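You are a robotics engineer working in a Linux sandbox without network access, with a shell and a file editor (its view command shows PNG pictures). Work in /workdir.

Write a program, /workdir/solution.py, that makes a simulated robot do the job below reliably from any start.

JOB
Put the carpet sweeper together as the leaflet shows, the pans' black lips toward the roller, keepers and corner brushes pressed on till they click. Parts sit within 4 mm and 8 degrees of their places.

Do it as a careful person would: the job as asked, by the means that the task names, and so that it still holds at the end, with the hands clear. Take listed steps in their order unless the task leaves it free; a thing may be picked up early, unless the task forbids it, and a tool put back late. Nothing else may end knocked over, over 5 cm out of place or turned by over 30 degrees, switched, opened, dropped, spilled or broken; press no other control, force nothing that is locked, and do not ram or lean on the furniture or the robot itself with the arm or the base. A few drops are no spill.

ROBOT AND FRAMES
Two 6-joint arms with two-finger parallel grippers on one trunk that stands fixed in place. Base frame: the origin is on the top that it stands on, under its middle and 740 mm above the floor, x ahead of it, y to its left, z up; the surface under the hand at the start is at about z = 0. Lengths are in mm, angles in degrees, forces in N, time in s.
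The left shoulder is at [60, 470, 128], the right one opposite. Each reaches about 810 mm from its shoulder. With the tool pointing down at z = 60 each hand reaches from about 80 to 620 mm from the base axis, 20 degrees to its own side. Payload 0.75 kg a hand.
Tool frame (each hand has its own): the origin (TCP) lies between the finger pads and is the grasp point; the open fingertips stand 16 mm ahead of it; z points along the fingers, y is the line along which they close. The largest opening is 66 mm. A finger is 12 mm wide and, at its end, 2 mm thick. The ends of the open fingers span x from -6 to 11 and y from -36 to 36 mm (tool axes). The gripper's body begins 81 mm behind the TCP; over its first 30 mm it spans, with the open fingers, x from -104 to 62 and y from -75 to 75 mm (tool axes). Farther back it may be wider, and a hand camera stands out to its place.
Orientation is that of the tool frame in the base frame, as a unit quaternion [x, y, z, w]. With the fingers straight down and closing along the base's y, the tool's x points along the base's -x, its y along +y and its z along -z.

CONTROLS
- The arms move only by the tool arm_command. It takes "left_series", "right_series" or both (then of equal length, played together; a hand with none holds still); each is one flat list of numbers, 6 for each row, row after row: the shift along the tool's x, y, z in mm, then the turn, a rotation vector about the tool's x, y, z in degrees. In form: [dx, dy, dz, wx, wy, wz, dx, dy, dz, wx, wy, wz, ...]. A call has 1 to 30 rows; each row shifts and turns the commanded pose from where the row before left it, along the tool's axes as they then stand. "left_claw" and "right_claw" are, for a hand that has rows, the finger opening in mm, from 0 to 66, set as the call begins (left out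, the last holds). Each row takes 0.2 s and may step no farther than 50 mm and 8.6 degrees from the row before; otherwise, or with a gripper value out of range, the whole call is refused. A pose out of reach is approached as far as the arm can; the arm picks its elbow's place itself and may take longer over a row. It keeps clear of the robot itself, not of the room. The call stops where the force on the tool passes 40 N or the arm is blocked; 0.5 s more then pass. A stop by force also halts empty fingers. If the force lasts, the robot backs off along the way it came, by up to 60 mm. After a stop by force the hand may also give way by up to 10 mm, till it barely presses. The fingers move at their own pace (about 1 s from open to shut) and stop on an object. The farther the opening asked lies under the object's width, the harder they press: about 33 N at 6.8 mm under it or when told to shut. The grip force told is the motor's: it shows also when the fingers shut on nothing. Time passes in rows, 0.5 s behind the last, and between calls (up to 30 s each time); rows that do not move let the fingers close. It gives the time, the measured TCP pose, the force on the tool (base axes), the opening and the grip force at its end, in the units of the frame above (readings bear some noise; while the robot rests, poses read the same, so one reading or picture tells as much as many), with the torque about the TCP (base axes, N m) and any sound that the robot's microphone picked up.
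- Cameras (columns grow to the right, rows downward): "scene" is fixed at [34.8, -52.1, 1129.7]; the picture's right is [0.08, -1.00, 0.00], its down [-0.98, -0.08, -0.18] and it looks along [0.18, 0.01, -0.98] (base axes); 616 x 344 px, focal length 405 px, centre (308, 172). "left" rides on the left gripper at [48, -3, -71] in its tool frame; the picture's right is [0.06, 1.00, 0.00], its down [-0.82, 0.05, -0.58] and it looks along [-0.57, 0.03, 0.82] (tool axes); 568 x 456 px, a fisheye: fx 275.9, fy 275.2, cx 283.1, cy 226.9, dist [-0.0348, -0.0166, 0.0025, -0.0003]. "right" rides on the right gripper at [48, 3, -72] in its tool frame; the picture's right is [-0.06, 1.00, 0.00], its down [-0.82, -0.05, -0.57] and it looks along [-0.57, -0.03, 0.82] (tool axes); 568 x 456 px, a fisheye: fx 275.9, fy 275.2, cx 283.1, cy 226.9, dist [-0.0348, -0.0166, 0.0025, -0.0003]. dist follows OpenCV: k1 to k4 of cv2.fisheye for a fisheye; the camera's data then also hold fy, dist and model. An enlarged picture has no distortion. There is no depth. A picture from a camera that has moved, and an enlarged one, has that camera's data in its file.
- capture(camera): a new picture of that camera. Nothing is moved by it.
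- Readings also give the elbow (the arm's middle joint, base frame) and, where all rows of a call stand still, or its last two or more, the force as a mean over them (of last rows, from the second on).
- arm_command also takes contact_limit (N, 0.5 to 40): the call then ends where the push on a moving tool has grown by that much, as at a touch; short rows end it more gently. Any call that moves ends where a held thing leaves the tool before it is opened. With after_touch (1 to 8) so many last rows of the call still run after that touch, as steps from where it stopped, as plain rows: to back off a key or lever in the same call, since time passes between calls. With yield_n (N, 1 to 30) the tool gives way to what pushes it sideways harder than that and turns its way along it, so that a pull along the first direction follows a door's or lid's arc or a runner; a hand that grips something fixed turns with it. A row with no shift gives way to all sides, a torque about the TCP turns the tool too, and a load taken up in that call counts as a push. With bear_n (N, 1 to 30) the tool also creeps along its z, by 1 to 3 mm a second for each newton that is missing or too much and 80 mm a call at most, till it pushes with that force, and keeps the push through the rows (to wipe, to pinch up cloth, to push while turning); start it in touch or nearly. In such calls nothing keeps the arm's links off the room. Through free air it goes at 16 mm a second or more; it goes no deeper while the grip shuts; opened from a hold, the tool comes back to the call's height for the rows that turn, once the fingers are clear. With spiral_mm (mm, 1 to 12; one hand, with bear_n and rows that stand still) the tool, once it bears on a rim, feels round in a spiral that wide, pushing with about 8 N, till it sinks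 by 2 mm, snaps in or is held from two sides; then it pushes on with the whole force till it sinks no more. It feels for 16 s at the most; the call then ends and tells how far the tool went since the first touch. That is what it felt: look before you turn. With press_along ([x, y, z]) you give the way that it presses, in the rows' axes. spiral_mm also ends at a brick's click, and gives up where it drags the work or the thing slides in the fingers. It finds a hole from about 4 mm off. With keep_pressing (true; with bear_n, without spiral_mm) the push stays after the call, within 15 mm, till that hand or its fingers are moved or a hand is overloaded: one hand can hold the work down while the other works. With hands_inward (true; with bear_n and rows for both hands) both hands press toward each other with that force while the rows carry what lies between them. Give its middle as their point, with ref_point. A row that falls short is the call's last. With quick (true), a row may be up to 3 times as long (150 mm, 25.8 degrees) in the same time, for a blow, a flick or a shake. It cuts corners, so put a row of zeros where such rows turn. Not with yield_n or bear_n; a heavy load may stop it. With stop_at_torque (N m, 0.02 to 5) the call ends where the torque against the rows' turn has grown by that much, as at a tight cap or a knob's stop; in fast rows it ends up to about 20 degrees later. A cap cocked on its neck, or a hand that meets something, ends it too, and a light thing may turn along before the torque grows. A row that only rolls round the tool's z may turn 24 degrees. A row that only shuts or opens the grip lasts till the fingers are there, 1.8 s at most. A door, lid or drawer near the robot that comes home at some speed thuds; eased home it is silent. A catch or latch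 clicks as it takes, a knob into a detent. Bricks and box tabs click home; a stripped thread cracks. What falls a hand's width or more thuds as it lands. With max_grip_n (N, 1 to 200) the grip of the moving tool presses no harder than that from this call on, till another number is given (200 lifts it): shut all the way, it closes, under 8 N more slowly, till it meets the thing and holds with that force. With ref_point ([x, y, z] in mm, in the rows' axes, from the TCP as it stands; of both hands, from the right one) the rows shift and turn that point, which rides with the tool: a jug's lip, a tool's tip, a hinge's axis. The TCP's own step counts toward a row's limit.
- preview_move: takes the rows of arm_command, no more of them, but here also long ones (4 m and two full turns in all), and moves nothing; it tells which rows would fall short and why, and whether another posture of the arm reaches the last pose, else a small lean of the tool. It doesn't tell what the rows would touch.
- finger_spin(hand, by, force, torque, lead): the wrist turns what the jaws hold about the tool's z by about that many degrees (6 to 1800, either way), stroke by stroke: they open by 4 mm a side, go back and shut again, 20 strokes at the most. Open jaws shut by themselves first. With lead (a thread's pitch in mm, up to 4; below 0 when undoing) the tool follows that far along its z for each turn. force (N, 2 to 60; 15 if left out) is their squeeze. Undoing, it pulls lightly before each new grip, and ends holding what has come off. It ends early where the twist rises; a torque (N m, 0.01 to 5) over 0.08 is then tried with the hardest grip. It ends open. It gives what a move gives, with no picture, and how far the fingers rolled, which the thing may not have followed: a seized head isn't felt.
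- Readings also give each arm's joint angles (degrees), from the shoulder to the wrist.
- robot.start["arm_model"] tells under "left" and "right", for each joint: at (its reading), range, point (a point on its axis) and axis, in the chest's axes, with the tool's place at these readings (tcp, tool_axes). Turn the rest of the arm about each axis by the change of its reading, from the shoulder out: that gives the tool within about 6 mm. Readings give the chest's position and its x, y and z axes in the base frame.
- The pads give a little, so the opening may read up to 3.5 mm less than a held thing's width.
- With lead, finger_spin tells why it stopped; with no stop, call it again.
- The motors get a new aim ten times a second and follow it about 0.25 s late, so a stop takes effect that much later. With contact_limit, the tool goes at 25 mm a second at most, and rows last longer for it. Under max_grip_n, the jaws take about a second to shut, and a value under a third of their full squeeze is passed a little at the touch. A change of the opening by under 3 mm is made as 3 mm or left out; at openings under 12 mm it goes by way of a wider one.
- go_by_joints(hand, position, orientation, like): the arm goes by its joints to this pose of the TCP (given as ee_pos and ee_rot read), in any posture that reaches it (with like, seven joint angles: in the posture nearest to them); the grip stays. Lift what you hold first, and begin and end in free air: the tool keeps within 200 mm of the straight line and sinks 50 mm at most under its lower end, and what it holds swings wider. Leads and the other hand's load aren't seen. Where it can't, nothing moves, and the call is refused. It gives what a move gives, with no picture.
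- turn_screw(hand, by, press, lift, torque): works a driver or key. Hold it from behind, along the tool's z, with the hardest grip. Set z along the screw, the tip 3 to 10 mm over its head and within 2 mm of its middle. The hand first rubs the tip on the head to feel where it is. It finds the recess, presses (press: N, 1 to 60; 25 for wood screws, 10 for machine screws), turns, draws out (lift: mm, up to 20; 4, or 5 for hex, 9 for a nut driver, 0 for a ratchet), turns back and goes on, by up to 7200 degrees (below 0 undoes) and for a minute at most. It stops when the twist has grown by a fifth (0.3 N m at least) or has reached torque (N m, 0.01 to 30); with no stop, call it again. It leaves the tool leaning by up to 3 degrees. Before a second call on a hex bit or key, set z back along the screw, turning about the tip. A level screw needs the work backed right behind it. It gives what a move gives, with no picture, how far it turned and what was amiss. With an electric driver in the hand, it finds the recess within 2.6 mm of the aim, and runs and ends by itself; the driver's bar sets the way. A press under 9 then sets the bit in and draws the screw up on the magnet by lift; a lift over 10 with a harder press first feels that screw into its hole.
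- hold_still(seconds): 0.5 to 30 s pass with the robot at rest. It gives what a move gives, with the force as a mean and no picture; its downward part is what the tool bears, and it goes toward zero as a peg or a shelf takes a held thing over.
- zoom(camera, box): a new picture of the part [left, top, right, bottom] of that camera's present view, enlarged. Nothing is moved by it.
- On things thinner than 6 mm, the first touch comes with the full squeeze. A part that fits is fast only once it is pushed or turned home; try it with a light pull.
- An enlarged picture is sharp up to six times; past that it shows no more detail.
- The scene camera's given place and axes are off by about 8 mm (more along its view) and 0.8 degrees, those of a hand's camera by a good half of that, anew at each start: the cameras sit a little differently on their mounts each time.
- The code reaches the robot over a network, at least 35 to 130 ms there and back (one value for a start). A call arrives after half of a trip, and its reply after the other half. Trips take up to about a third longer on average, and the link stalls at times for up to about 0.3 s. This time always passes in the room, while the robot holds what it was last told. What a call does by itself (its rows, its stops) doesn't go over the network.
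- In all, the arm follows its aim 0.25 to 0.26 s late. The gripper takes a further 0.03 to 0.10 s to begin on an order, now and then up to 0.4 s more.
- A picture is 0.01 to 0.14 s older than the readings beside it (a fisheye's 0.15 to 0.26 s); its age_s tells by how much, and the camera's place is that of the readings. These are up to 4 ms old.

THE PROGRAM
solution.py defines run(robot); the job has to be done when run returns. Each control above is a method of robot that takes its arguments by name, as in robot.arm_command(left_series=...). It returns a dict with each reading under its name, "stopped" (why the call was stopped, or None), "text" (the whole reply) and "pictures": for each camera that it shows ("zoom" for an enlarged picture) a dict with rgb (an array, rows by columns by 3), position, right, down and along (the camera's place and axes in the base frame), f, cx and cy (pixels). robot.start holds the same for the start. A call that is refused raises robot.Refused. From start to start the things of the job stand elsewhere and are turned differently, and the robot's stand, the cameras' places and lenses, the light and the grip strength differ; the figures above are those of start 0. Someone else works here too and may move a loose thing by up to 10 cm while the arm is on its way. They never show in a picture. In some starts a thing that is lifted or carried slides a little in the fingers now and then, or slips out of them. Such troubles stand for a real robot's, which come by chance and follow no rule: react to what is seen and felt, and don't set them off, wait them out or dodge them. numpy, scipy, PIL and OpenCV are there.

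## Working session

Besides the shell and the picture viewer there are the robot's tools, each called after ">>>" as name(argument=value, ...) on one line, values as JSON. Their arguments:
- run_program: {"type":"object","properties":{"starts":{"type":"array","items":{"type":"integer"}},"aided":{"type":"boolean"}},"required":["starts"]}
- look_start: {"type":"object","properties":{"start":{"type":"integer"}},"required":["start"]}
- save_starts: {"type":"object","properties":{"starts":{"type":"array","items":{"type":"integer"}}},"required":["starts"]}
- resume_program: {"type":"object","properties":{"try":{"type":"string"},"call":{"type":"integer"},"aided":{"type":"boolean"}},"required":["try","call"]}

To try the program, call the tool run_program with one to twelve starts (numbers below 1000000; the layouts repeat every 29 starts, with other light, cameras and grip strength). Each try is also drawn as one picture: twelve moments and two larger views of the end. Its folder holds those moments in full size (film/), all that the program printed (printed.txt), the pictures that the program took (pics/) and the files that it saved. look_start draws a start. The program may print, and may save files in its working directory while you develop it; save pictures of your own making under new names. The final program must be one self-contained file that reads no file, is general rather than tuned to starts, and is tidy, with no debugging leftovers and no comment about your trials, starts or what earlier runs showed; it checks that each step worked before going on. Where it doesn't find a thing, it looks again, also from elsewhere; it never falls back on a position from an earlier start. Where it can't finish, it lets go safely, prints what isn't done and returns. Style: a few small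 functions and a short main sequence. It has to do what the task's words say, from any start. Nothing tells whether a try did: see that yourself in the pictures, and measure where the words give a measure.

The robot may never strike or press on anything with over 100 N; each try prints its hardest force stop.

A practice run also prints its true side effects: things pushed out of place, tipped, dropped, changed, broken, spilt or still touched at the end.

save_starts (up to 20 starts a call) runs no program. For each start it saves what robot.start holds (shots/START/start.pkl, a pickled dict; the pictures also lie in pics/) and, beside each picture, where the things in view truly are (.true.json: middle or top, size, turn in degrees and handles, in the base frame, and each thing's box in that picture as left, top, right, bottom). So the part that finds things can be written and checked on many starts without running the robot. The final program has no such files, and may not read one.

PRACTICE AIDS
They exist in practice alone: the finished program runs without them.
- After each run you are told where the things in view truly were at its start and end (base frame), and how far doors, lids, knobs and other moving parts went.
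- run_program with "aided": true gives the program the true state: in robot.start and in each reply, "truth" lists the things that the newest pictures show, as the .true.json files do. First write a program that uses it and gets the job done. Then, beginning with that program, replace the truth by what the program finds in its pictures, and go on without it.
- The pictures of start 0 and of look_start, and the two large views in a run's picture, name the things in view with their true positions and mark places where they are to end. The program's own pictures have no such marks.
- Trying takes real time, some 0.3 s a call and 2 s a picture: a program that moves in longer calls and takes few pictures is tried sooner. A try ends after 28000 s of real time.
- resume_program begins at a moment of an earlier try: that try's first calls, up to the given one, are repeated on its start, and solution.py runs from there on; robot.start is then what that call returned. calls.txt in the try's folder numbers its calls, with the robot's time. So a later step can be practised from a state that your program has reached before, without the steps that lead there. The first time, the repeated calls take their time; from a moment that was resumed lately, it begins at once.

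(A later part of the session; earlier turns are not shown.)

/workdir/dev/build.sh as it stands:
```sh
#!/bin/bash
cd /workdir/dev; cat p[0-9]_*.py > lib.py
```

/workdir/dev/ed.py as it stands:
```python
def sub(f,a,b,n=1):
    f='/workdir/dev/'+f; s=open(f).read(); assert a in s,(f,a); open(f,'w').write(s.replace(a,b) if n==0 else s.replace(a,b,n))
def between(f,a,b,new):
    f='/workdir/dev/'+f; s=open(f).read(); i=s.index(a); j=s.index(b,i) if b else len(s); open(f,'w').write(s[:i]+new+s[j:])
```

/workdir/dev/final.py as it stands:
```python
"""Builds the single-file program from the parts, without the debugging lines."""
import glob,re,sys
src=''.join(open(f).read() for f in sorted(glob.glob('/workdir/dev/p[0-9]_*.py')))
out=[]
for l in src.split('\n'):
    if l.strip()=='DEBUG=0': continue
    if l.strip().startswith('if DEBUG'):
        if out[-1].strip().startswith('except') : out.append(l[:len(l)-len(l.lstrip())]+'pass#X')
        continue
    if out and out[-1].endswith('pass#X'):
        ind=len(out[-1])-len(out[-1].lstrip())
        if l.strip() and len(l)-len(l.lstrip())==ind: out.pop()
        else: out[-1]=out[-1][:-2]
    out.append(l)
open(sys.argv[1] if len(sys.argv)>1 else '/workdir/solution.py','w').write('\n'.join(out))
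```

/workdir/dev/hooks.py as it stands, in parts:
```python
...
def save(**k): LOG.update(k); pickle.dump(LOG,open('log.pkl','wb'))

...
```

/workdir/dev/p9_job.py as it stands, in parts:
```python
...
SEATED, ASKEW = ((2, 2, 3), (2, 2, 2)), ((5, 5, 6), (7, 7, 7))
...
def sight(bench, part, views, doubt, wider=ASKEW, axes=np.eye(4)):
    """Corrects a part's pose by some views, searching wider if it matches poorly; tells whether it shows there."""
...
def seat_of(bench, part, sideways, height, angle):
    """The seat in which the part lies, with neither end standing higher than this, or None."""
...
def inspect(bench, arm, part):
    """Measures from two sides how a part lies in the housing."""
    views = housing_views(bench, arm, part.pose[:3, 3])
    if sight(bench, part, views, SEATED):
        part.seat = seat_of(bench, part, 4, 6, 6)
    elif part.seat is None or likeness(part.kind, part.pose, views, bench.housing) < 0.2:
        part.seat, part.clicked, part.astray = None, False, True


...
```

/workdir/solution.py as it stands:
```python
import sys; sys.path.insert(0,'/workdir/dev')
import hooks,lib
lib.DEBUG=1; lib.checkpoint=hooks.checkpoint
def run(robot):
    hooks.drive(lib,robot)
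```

View /workdir/out/t90.png

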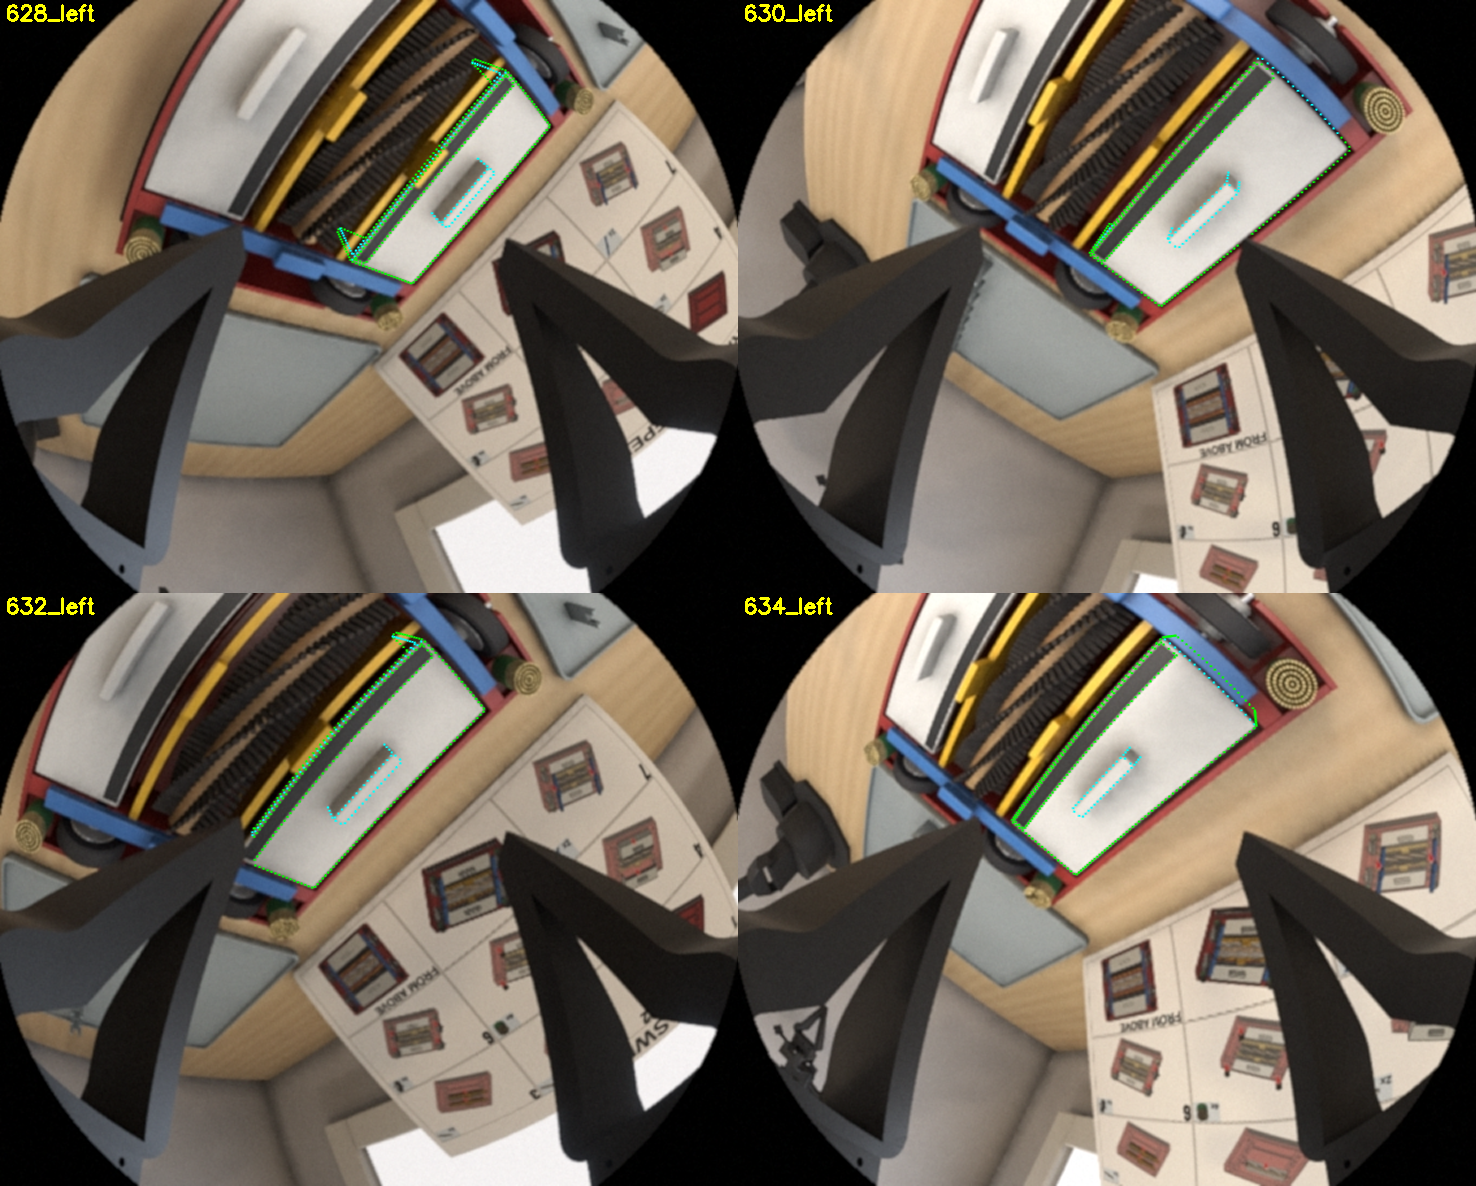

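```bash
cd /workdir/dev; python - <<'E'
from ed import *
sub('p9_job.py','''    if sight(bench, part, views, SEATED):
        part.seat = seat_of(bench, part, 4, 6, 6)
''','''    if sight(bench, part, views, SEATED):
        if seat_of(bench, part, 4, 6, 6) is None:  # a narrow search can be caught on the wrong edges
            sight(bench, part, views, ASKEW)
        part.seat = seat_of(bench, part, 4, 6, 6)
''')
E
./build.sh; python final.py; cd ..; python -m py_compile solution.py && echo ok; awk 'length>120' solution.py | wc -l; grep -n -i -E "debug|checkpoint" solution.py; cp solution.py dev/single_051.py; python - <<'E'
import ast,re
s=open('/workdir/solution.py').read(); t=ast.parse(s)
names=[]
for n in t.body:
    if isinstance(n,(ast.FunctionDef,ast.ClassDef)): names.append(n.name)
    if isinstance(n,ast.ClassDef): names+=[m.name for m in n.body if isinstance(m,ast.FunctionDef)]
    if isinstance(n,ast.Assign): names+=[x.id for tg in n.targets for x in ast.walk(tg) if isinstance(x,ast.Name)]
    if isinstance(n,(ast.Import,ast.ImportFrom)): names+=[a.asname or a.name for a in n.names]
print('unused',[n for n in names if len(re.findall(r'\b'+n+r'\b',s))<2 and not n.startswith('__')])
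fs=[(f.end_lineno-f.lineno+1,f.name) for f in ast.walk(t) if isinstance(f,ast.FunctionDef)]; print(sorted(fs)[-8:],len(fs))
E
```

```text
ok
0
unused []
[(22, 'bring'), (23, 'likely_poses'), (24, 'pick'), (25, 'easiest_leg'), (29, '__init__'), (30, 'fill_seat'), (35, 'fit'), (37, 'insert')] 179
```

>>> run_program(starts=[421,422,423,424,425,426,427,428])

```text
start 421: the program ran to its end; ended at 1051 s after 635 calls; force stops 0; side effects: none; picture: runs/051_start421/film.png
truly, at the start (base frame, mm): carpet sweeper housing middle [326.0, -96.0, 24.0], turned -92.0 degrees; brush roller middle [467.0, 200.0, 29.0], turned -90.0 degrees; sweeper comb middle [403.0, 200.0, 31.0], turned -90.0 degrees; dust pan middle [475.0, -410.0, 30.0], turned -90.0 degrees; sweeper wheel middle [309.0, -314.0, 31.0], turned -90.0 degrees; sweeper wheel middle [309.0, -378.0, 31.0], turned -90.0 degrees; sweeper comb middle [358.0, 200.0, 31.0], turned -90.0 degrees; dust pan middle [388.0, -410.0, 30.0], turned -90.0 degrees; sweeper wheel middle [309.0, -442.0, 31.0], turned -90.0 degrees; sweeper wheel middle [309.0, -506.0, 31.0], turned -90.0 degrees; axle keeper middle [303.0, 200.0, 18.0], turned 0.0 degrees; corner brush middle [149.0, -163.0, 12.0], turned 119.0 degrees; corner brush middle [170.0, -276.0, 12.0], turned -118.0 degrees; axle keeper middle [198.0, 251.0, 14.0], turned 36.0 degrees; corner brush middle [262.0, -601.0, 12.0], turned 9.0 degrees; parts tray middle [363.0, -410.0, 18.0], turned -90.0 degrees
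truly, at the end (base frame, mm): carpet sweeper housing middle [326.0, -96.0, 24.0], turned -93.0 degrees; brush roller middle [326.0, -96.0, 38.0], turned -93.0 degrees; sweeper comb middle [296.0, -96.0, 35.0], turned 87.0 degrees; dust pan middle [254.0, -94.0, 31.0], turned 87.0 degrees; sweeper wheel middle [373.0, -209.0, 36.0], turned 88.0 degrees; sweeper wheel middle [268.0, -206.0, 36.0], turned 88.0 degrees; sweeper comb middle [356.0, -97.0, 35.0], turned 87.0 degrees; dust pan middle [397.0, -100.0, 31.0], turned -92.0 degrees; sweeper wheel middle [382.0, 11.0, 36.0], turned 87.0 degrees; sweeper wheel middle [278.0, 18.0, 36.0], turned 87.0 degrees; axle keeper middle [322.0, -186.0, 48.0], turned -93.0 degrees; corner brush middle [423.0, 10.0, 50.0], turned 117.0 degrees; corner brush middle [413.0, -211.0, 50.0], turned 105.0 degrees; axle keeper middle [330.0, -6.0, 48.0], turned -92.0 degrees; corner brush middle [229.0, -203.0, 50.0], turned -180.0 degrees; corner brush middle [238.0, 19.0, 50.0], turned 126.0 degrees
The sweeper is put together.

start 422: the program ran to its end; ended at 1116 s after 653 calls; force stops 0; side effects: none; picture: runs/051_start422/film.png
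truly, at the start (base frame, mm): carpet sweeper housing middle [338.0, -5.0, 24.0], turned -91.0 degrees; brush roller middle [467.0, 300.0, 29.0], turned -90.0 degrees; sweeper comb middle [403.0, 300.0, 31.0], turned -90.0 degrees; dust pan middle [475.0, -310.0, 30.0], turned -90.0 degrees; sweeper wheel middle [309.0, -214.0, 31.0], turned -90.0 degrees; sweeper wheel middle [309.0, -278.0, 31.0], turned -90.0 degrees; sweeper comb middle [358.0, 300.0, 31.0], turned -90.0 degrees; dust pan middle [388.0, -310.0, 30.0], turned -90.0 degrees; sweeper wheel middle [309.0, -342.0, 31.0], turned -90.0 degrees; sweeper wheel middle [309.0, -406.0, 31.0], turned -90.0 degrees; axle keeper middle [164.0, 178.0, 12.0], turned -169.0 degrees; corner brush middle [486.0, -90.0, 12.0], turned -66.0 degrees; corner brush middle [162.0, -82.0, 12.0], turned -139.0 degrees; axle keeper middle [196.0, 365.0, 14.0], turned 120.0 degrees; corner brush middle [145.0, -235.0, 12.0], turned 79.0 degrees; corner brush middle [577.0, -257.0, 12.0], turned -104.0 degrees
truly, at the end (base frame, mm): carpet sweeper housing middle [338.0, -5.0, 24.0], turned -91.0 degrees; brush roller middle [338.0, -3.0, 38.0], turned -91.0 degrees; sweeper comb middle [308.0, -6.0, 35.0], turned -91.0 degrees; dust pan middle [267.0, -3.0, 31.0], turned 89.0 degrees; sweeper wheel middle [389.0, -116.0, 36.0], turned -90.0 degrees; sweeper wheel middle [285.0, -114.0, 36.0], turned 89.0 degrees; sweeper comb middle [368.0, -6.0, 35.0], turned 89.0 degrees; dust pan middle [410.0, -7.0, 31.0], turned -90.0 degrees; sweeper wheel middle [287.0, 108.0, 36.0], turned 90.0 degrees; sweeper wheel middle [391.0, 106.0, 36.0], turned 90.0 degrees; axle keeper middle [339.0, 85.0, 48.0], turned 89.0 degrees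; corner brush middle [247.0, 107.0, 50.0], turned -21.0 degrees; corner brush middle [429.0, -117.0, 50.0], turned -6.0 degrees; axle keeper middle [337.0, -95.0, 48.0], turned 89.0 degrees; corner brush middle [432.0, 105.0, 50.0], turned 77.0 degrees; corner brush middle [244.0, -115.0, 50.0], turned -61.0 degrees
The sweeper is put together.

start 423: the program ran to its end; ended at 1245 s after 711 calls; force stops 0; side effects: none; picture: runs/051_start423/film.png
truly, at the start (base frame, mm): carpet sweeper housing middle [283.0, -75.0, 24.0], turned -91.0 degrees; brush roller middle [414.0, 228.0, 29.0], turned -89.0 degrees; sweeper comb middle [350.0, 227.0, 31.0], turned -89.0 degrees; dust pan middle [425.0, -360.0, 30.0], turned -90.0 degrees; sweeper wheel middle [259.0, -264.0, 31.0], turned -90.0 degrees; sweeper wheel middle [259.0, -328.0, 31.0], turned -90.0 degrees; sweeper comb middle [305.0, 226.0, 31.0], turned -89.0 degrees; dust pan middle [338.0, -360.0, 30.0], turned -90.0 degrees; sweeper wheel middle [259.0, -392.0, 31.0], turned -90.0 degrees; sweeper wheel middle [259.0, -456.0, 31.0], turned -90.0 degrees; axle keeper middle [250.0, 225.0, 18.0], turned 1.0 degrees; corner brush middle [411.0, -246.0, 16.0], turned 145.0 degrees; corner brush middle [550.0, -309.0, 12.0], turned -87.0 degrees; axle keeper middle [166.0, 209.0, 16.0], turned 0.0 degrees; corner brush middle [122.0, -217.0, 12.0], turned 20.0 degrees; corner brush middle [227.0, -530.0, 12.0], turned -119.0 degrees
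truly, at the end (base frame, mm): carpet sweeper housing middle [283.0, -75.0, 24.0], turned -91.0 degrees; brush roller middle [283.0, -76.0, 38.0], turned 89.0 degrees; sweeper comb middle [253.0, -76.0, 35.0], turned -91.0 degrees; dust pan middle [357.0, -75.0, 31.0], turned -91.0 degrees; sweeper wheel middle [336.0, 35.0, 36.0], turned -91.0 degrees; sweeper wheel middle [333.0, -188.0, 36.0], turned 89.0 degrees; sweeper comb middle [313.0, -77.0, 35.0], turned -91.0 degrees; dust pan middle [212.0, -75.0, 31.0], turned 89.0 degrees; sweeper wheel middle [232.0, 36.0, 36.0], turned 89.0 degrees; sweeper wheel middle [230.0, -185.0, 36.0], turned 89.0 degrees; axle keeper middle [284.0, 15.0, 48.0], turned -91.0 degrees; corner brush middle [377.0, 34.0, 50.0], turned 159.0 degrees; corner brush middle [189.0, -185.0, 50.0], turned -43.0 degrees; axle keeper middle [282.0, -165.0, 48.0], turned 90.0 degrees; corner brush middle [374.0, -188.0, 50.0], turned 49.0 degrees; corner brush middle [192.0, 37.0, 50.0], turned 47.0 degrees
keeper: there is no way to take hold of the keeper where it lies; trying again
The sweeper is put together.

start 424: the program ran to its end; ended at 1066 s after 618 calls; force stops 0; side effects: none; picture: runs/051_start424/film.png
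truly, at the start (base frame, mm): carpet sweeper housing middle [322.0, -10.0, 24.0], turned -91.0 degrees; brush roller middle [461.0, 323.0, 29.0], turned -87.0 degrees; sweeper comb middle [396.0, 320.0, 31.0], turned -87.0 degrees; dust pan middle [475.0, -310.0, 30.0], turned -90.0 degrees; sweeper wheel middle [309.0, -214.0, 31.0], turned -90.0 degrees; sweeper wheel middle [309.0, -278.0, 31.0], turned -90.0 degrees; sweeper comb middle [351.0, 318.0, 31.0], turned -87.0 degrees; dust pan middle [388.0, -310.0, 30.0], turned -90.0 degrees; sweeper wheel middle [309.0, -342.0, 31.0], turned -90.0 degrees; sweeper wheel middle [309.0, -406.0, 31.0], turned -90.0 degrees; axle keeper middle [296.0, 316.0, 18.0], turned 3.0 degrees; corner brush middle [286.0, -493.0, 12.0], turned 178.0 degrees; corner brush middle [241.0, -401.0, 16.0], turned -36.0 degrees; axle keeper middle [185.0, 282.0, 14.0], turned -20.0 degrees; corner brush middle [137.0, 31.0, 12.0], turned -43.0 degrees; corner brush middle [434.0, -425.0, 16.0], turned 37.0 degrees
truly, at the end (base frame, mm): carpet sweeper housing middle [322.0, -11.0, 24.0], turned -90.0 degrees; brush roller middle [323.0, -9.0, 38.0], turned 90.0 degrees; sweeper comb middle [352.0, -12.0, 35.0], turned 90.0 degrees; dust pan middle [395.0, -12.0, 31.0], turned -91.0 degrees; sweeper wheel middle [271.0, 101.0, 36.0], turned -90.0 degrees; sweeper wheel middle [269.0, -122.0, 36.0], turned -90.0 degrees; sweeper comb middle [292.0, -11.0, 35.0], turned -90.0 degrees; dust pan middle [250.0, -9.0, 31.0], turned 89.0 degrees; sweeper wheel middle [375.0, 100.0, 36.0], turned 90.0 degrees; sweeper wheel middle [373.0, -121.0, 36.0], turned 90.0 degrees; axle keeper middle [321.0, -101.0, 48.0], turned -91.0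 degrees; corner brush middle [229.0, -121.0, 50.0], turned 98.0 degrees; corner brush middle [230.0, 101.0, 50.0], turned -144.0 degrees; axle keeper middle [323.0, 79.0, 48.0], turned -91.0 degrees; corner brush middle [415.0, 100.0, 50.0], turned -30.0 degrees; corner brush middle [414.0, -122.0, 50.0], turned 62.0 degrees
The sweeper is put together.

start 425: the program ran to its end; ended at 1059 s after 602 calls; force stops 0; side effects: none; picture: runs/051_start425/film.png
truly, at the start (base frame, mm): carpet sweeper housing middle [316.0, 39.0, 24.0], turned -97.0 degrees; brush roller middle [409.0, 346.0, 29.0], turned -92.0 degrees; sweeper comb middle [344.0, 349.0, 31.0], turned -92.0 degrees; dust pan middle [425.0, -260.0, 30.0], turned -90.0 degrees; sweeper wheel middle [259.0, -164.0, 31.0], turned -90.0 degrees; sweeper wheel middle [259.0, -228.0, 31.0], turned -90.0 degrees; sweeper comb middle [299.0, 350.0, 31.0], turned -92.0 degrees; dust pan middle [338.0, -260.0, 30.0], turned -90.0 degrees; sweeper wheel middle [259.0, -292.0, 31.0], turned -90.0 degrees; sweeper wheel middle [259.0, -356.0, 31.0], turned -90.0 degrees; axle keeper middle [170.0, 237.0, 15.0], turned 90.0 degrees; corner brush middle [59.0, -104.0, 12.0], turned -157.0 degrees; corner brush middle [31.0, -216.0, 12.0], turned 47.0 degrees; axle keeper middle [104.0, 310.0, 14.0], turned -61.0 degrees; corner brush middle [227.0, -482.0, 12.0], turned -82.0 degrees; corner brush middle [142.0, -91.0, 12.0], turned -164.0 degrees
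truly, at the end (base frame, mm): carpet sweeper housing middle [316.0, 39.0, 24.0], turned -96.0 degrees; brush roller middle [316.0, 41.0, 38.0], turned -97.0 degrees; sweeper comb middle [287.0, 41.0, 35.0], turned 84.0 degrees; dust pan middle [388.0, 30.0, 31.0], turned -96.0 degrees; sweeper wheel middle [380.0, 142.0, 36.0], turned -96.0 degrees; sweeper wheel middle [355.0, -77.0, 36.0], turned -96.0 degrees; sweeper comb middle [346.0, 35.0, 35.0], turned 84.0 degrees; dust pan middle [244.0, 46.0, 31.0], turned 84.0 degrees; sweeper wheel middle [252.0, -65.0, 36.0], turned 84.0 degrees; sweeper wheel middle [276.0, 156.0, 36.0], turned -96.0 degrees; axle keeper middle [326.0, 129.0, 48.0], turned -97.0 degrees; corner brush middle [212.0, -61.0, 50.0], turned 31.0 degrees; corner brush middle [395.0, -82.0, 50.0], turned -164.0 degrees; axle keeper middle [306.0, -50.0, 48.0], turned -96.0 degrees; corner brush middle [237.0, 160.0, 50.0], turned 86.0 degrees; corner brush middle [420.0, 139.0, 50.0], turned 9.0 degrees
The sweeper is put together.

start 426: the program ran to its end; ended at 1186 s after 647 calls; force stops 0; side effects: none; picture: runs/051_start426/film.png
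truly, at the start (base frame, mm): carpet sweeper housing middle [361.0, -12.0, 24.0], turned -85.0 degrees; brush roller middle [458.0, 284.0, 29.0], turned -93.0 degrees; sweeper comb middle [393.0, 288.0, 31.0], turned -93.0 degrees; dust pan middle [475.0, -310.0, 30.0], turned -90.0 degrees; sweeper wheel middle [309.0, -214.0, 31.0], turned -90.0 degrees; sweeper wheel middle [309.0, -278.0, 31.0], turned -90.0 degrees; sweeper comb middle [348.0, 290.0, 31.0], turned -93.0 degrees; dust pan middle [388.0, -310.0, 30.0], turned -90.0 degrees; sweeper wheel middle [309.0, -342.0, 31.0], turned -90.0 degrees; sweeper wheel middle [309.0, -406.0, 31.0], turned -90.0 degrees; axle keeper middle [293.0, 293.0, 18.0], turned -3.0 degrees; corner brush middle [94.0, -9.0, 12.0], turned 145.0 degrees; corner brush middle [97.0, -184.0, 12.0], turned -179.0 degrees; axle keeper middle [167.0, 221.0, 14.0], turned 118.0 degrees; corner brush middle [224.0, -316.0, 16.0], turned 127.0 degrees; corner brush middle [250.0, -221.0, 16.0], turned -152.0 degrees
truly, at the end (base frame, mm): carpet sweeper housing middle [361.0, -13.0, 24.0], turned -85.0 degrees; brush roller middle [361.0, -11.0, 38.0], turned 95.0 degrees; sweeper comb middle [332.0, -16.0, 35.0], turned 95.0 degrees; dust pan middle [434.0, -7.0, 31.0], turned -85.0 degrees; sweeper wheel middle [423.0, -118.0, 36.0], turned 95.0 degrees; sweeper wheel middle [300.0, 95.0, 36.0], turned -85.0 degrees; sweeper comb middle [391.0, -10.0, 35.0], turned -85.0 degrees; dust pan middle [288.0, -20.0, 31.0], turned 95.0 degrees; sweeper wheel middle [403.0, 101.0, 36.0], turned -85.0 degrees; sweeper wheel middle [319.0, -127.0, 36.0], turned 95.0 degrees; axle keeper middle [354.0, 77.0, 48.0], turned -85.0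 degrees; corner brush middle [444.0, 106.0, 50.0], turned -112.0 degrees; corner brush middle [260.0, 90.0, 50.0], turned 18.0 degrees; axle keeper middle [369.0, -102.0, 48.0], turned 95.0 degrees; corner brush middle [463.0, -116.0, 50.0], turned -92.0 degrees; corner brush middle [278.0, -131.0, 50.0], turned 49.0 degrees
pan: stopped in row 5 (right hand): the held thing left the tool; the commanded pose is now the measured one; trying again
corner brush: the corner brush is not between the fingers; trying again
The sweeper is put together.

start 427: the program ran to its end; ended at 1050 s after 609 calls; force stops 0; side effects: none; picture: runs/051_start427/film.png
truly, at the start (base frame, mm): carpet sweeper housing middle [334.0, 0.0, 24.0], turned -92.0 degrees; brush roller middle [467.0, 300.0, 29.0], turned -90.0 degrees; sweeper comb middle [403.0, 300.0, 31.0], turned -90.0 degrees; dust pan middle [475.0, -310.0, 30.0], turned -90.0 degrees; sweeper wheel middle [309.0, -214.0, 31.0], turned -90.0 degrees; sweeper wheel middle [309.0, -278.0, 31.0], turned -90.0 degrees; sweeper comb middle [358.0, 300.0, 31.0], turned -90.0 degrees; dust pan middle [388.0, -310.0, 30.0], turned -90.0 degrees; sweeper wheel middle [309.0, -342.0, 31.0], turned -90.0 degrees; sweeper wheel middle [309.0, -406.0, 31.0], turned -90.0 degrees; axle keeper middle [57.0, 167.0, 12.0], turned 165.0 degrees; corner brush middle [45.0, -289.0, 12.0], turned -132.0 degrees; corner brush middle [139.0, 16.0, 12.0], turned 85.0 degrees; axle keeper middle [256.0, 389.0, 15.0], turned -146.0 degrees; corner brush middle [105.0, -66.0, 12.0], turned -174.0 degrees; corner brush middle [75.0, -132.0, 12.0], turned 157.0 degrees
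truly, at the end (base frame, mm): carpet sweeper housing middle [334.0, 0.0, 24.0], turned -92.0 degrees; brush roller middle [334.0, 2.0, 38.0], turned -92.0 degrees; sweeper comb middle [304.0, 0.0, 35.0], turned 88.0 degrees; dust pan middle [261.0, 2.0, 31.0], turned 88.0 degrees; sweeper wheel middle [382.0, -111.0, 36.0], turned 88.0 degrees; sweeper wheel middle [285.0, 112.0, 36.0], turned 88.0 degrees; sweeper comb middle [364.0, -2.0, 35.0], turned -92.0 degrees; dust pan middle [405.0, -3.0, 31.0], turned -92.0 degrees; sweeper wheel middle [277.0, -108.0, 36.0], turned 88.0 degrees; sweeper wheel middle [390.0, 109.0, 36.0], turned 88.0 degrees; axle keeper middle [337.0, 90.0, 48.0], turned -92.0 degrees; corner brush middle [245.0, 114.0, 50.0], turned -75.0 degrees; corner brush middle [430.0, 108.0, 50.0], turned 23.0 degrees; axle keeper middle [330.0, -90.0, 48.0], turned 88.0 degrees; corner brush middle [422.0, -114.0, 50.0], turned 49.0 degrees; corner brush middle [237.0, -107.0, 50.0], turned -161.0 degrees
The sweeper is put together.

start 428: the program ran to its end; ended at 1091 s after 656 calls; force stops 0; side effects: none; picture: runs/051_start428/film.png
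truly, at the start (base frame, mm): carpet sweeper housing middle [325.0, -12.0, 24.0], turned -85.0 degrees; brush roller middle [467.0, 300.0, 29.0], turned -90.0 degrees; sweeper comb middle [403.0, 300.0, 31.0], turned -90.0 degrees; dust pan middle [475.0, -310.0, 30.0], turned -90.0 degrees; sweeper wheel middle [309.0, -214.0, 31.0], turned -90.0 degrees; sweeper wheel middle [309.0, -278.0, 31.0], turned -90.0 degrees; sweeper comb middle [358.0, 300.0, 31.0], turned -90.0 degrees; dust pan middle [388.0, -310.0, 30.0], turned -90.0 degrees; sweeper wheel middle [309.0, -342.0, 31.0], turned -90.0 degrees; sweeper wheel middle [309.0, -406.0, 31.0], turned -90.0 degrees; axle keeper middle [191.0, 317.0, 14.0], turned -161.0 degrees; corner brush middle [119.0, -69.0, 12.0], turned -39.0 degrees; corner brush middle [565.0, -263.0, 12.0], turned -139.0 degrees; axle keeper middle [273.0, 258.0, 16.0], turned 179.0 degrees; corner brush middle [299.0, -503.0, 12.0], turned 52.0 degrees; corner brush middle [572.0, -332.0, 12.0], turned 161.0 degrees
truly, at the end (base frame, mm): carpet sweeper housing middle [325.0, -12.0, 24.0], turned -85.0 degrees; brush roller middle [325.0, -10.0, 38.0], turned -85.0 degrees; sweeper comb middle [296.0, -16.0, 35.0], turned 95.0 degrees; dust pan middle [398.0, -6.0, 31.0], turned -85.0 degrees; sweeper wheel middle [387.0, -118.0, 36.0], turned -85.0 degrees; sweeper wheel middle [264.0, 95.0, 36.0], turned -85.0 degrees; sweeper comb middle [355.0, -11.0, 35.0], turned -85.0 degrees; dust pan middle [253.0, -19.0, 31.0], turned 95.0 degrees; sweeper wheel middle [283.0, -127.0, 36.0], turned -85.0 degrees; sweeper wheel middle [367.0, 102.0, 36.0], turned 95.0 degrees; axle keeper middle [333.0, -102.0, 48.0], turned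 95.0 degrees; corner brush middle [427.0, -114.0, 50.0], turned -169.0 degrees; corner brush middle [223.0, 90.0, 50.0], turned -164.0 degrees; axle keeper middle [317.0, 77.0, 48.0], turned 95.0 degrees; corner brush middle [407.0, 107.0, 50.0], turned 14.0 degrees; corner brush middle [243.0, -131.0, 50.0], turned -73.0 degrees
The sweeper is put together.
```

```bash
cd /workdir/runs; awk '{printf "%s ", ($4=="capture"?"C":($4=="arm_command"?".":"J"))}' 051_start423/calls.txt | tr -d ' ' | fold -w 100; echo; ls 051_start423/pics/*.png | xargs -n1 basename | tail -n 48 | tr '\n' ' '; python - <<'E'
from PIL import Image,ImageDraw
import glob,os
fs=sorted(glob.glob('/workdir/runs/051_start423/pics/*.png'))[-40:-4]
W=Image.new('RGB',(284*6,228*6))
for i,f in enumerate(fs):
    m=Image.open(f).convert('RGB').resize((284,228)); ImageDraw.Draw(m).text((3,3),os.path.basename(f),fill='yellow'); W.paste(m,(284*(i%6),228*(i//6)))
W.save('/workdir/out/m.png')
E
```

```text
JJ..C.C.C.C.C.C.C.C..C.C.C.C.C.C.C...C..C..C.C.C.C.C.C.C..C..C.C.C.C.C.C.C..C.C.C....C.C.....C...C.C
.C..C.C.C.....C.C.........C...C.C.C..C.C.C......C.C...C...C..C.C.C...C.C.....JC...C.C.C.C.......C.C.
.........JC...C.C.C.C....C.C...........C...C...J....C.C.C..........C.C..........C...C...C.C.........
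....C.C.C.........C.C....J..C...C....J....C.C.C......C.C......C...C...C.C.............C.C.C......C.C
....JC...C.C.C.C......C.C.........C...C..C.C.C.....C.C....JC...C..C.C.C......C.C.......JC...C...C.C.
C.C.C........C.C.....C.C.........J..C.C..........C.C....C.C.....J..C.C.........J..C...C..........C.C
.C....C.....C.C..C..C...C...C.C...C..C...C..C.C.C....C.....C.C.C.C....C.C...........C...C..C.C......
...C.C.....
547_left.png 549_left.png 551_left.png 553_left.png 562_left.png 564_left.png 570_left.png 572_left.png 586_left.png 588_left.png 599_left.png 601_left.png 606_left.png 608_left.png 617_left.png 619_left.png 633_left.png 637_left.png 648_left.png 650_left.png 652_left.png 658_left.png 664_left.png 666_left.png 669_left.png 672_left.png 677_left.png 681_scene.png 683_left.png 687_left.png 690_left.png 695_left.png 698_left.png 700_left.png 702_left.png 707_left.png 713_left.png 715_left.png 717_left.png 720_left.png 725_left.png 727_left.png 739_left.png 743_left.png 746_right.png 748_right.png 759_left.png 761_left.png 
```

View /workdir/out/m.png

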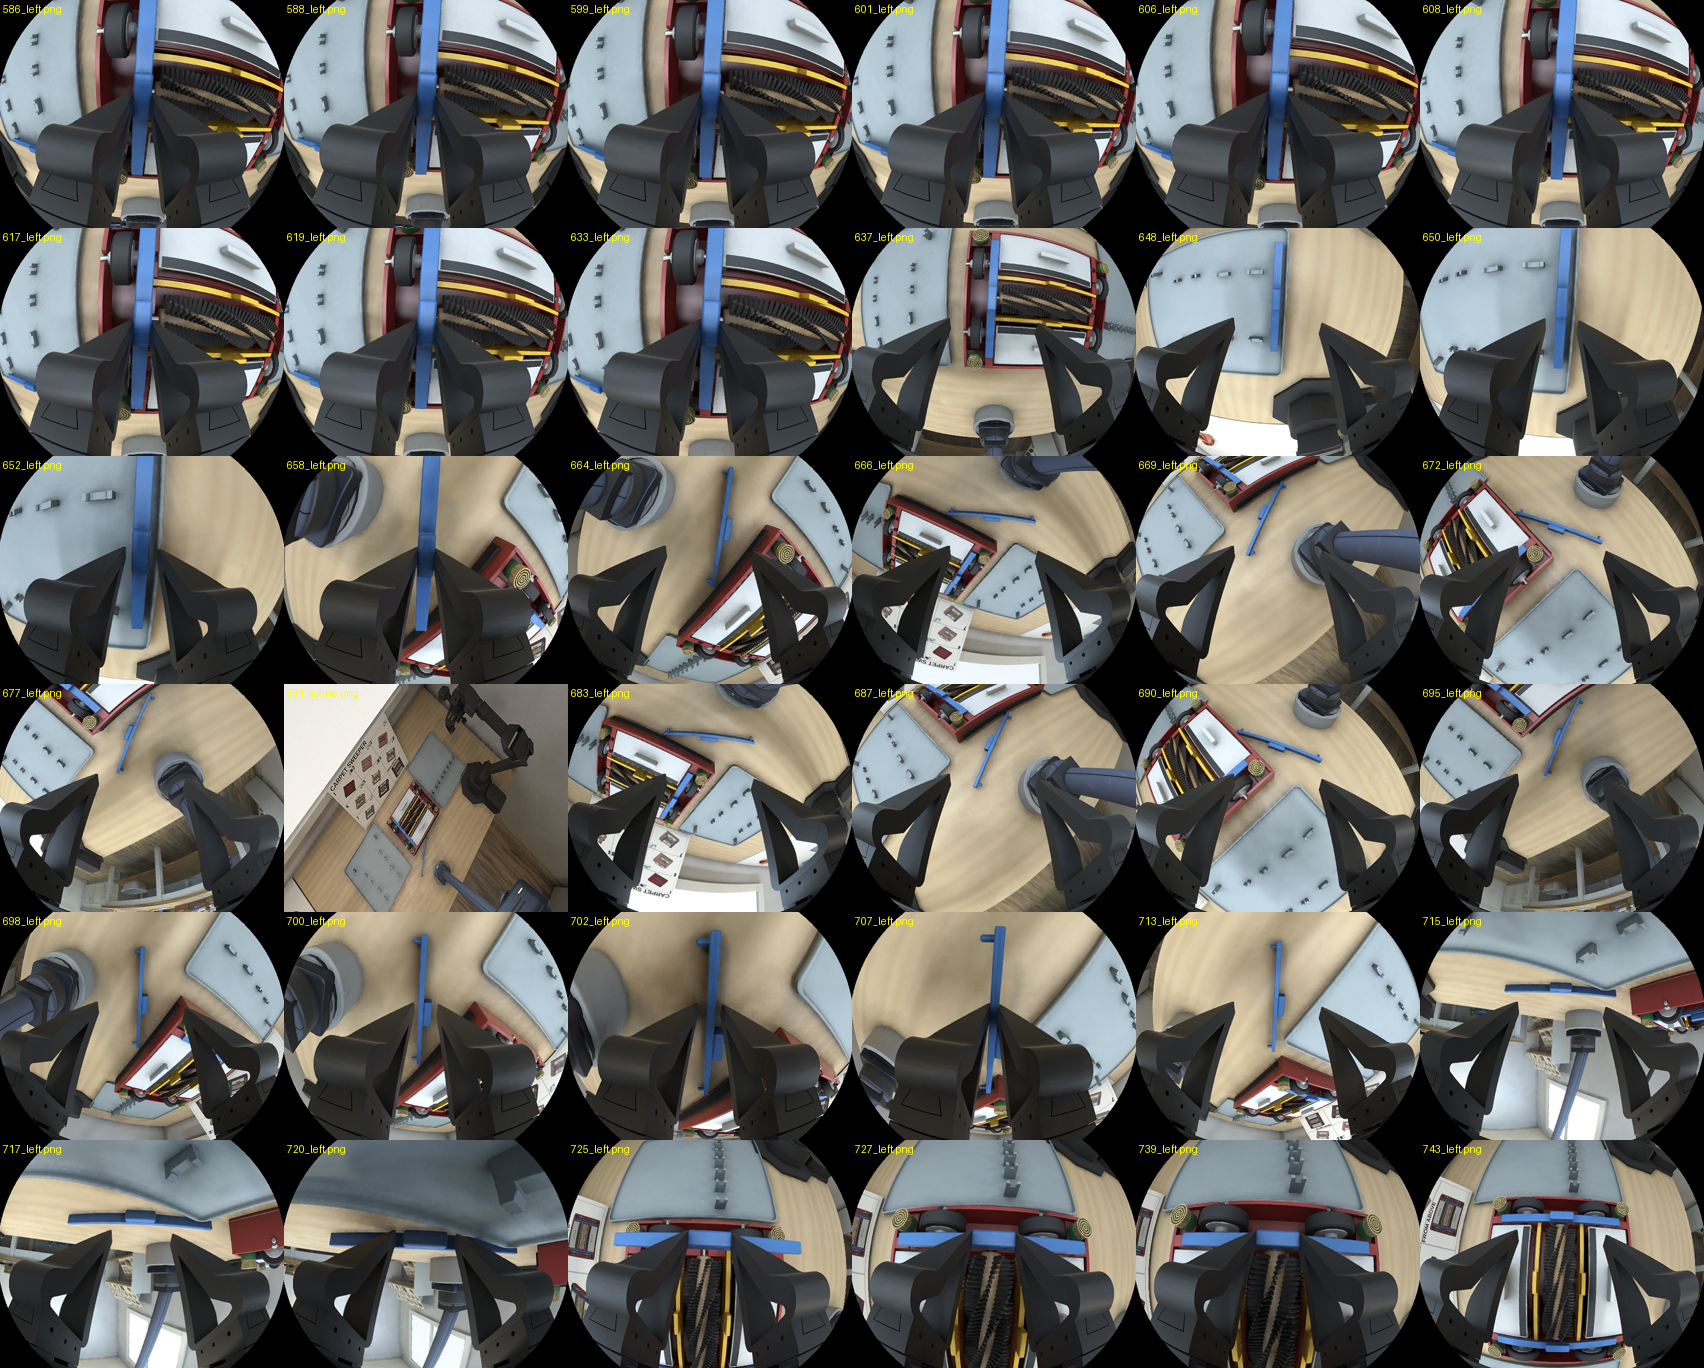

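```bash
cd /workdir; cmp solution.py dev/single_051.py && echo same; wc solution.py
```

```text
same
 1797 11456 89693 solution.py
```

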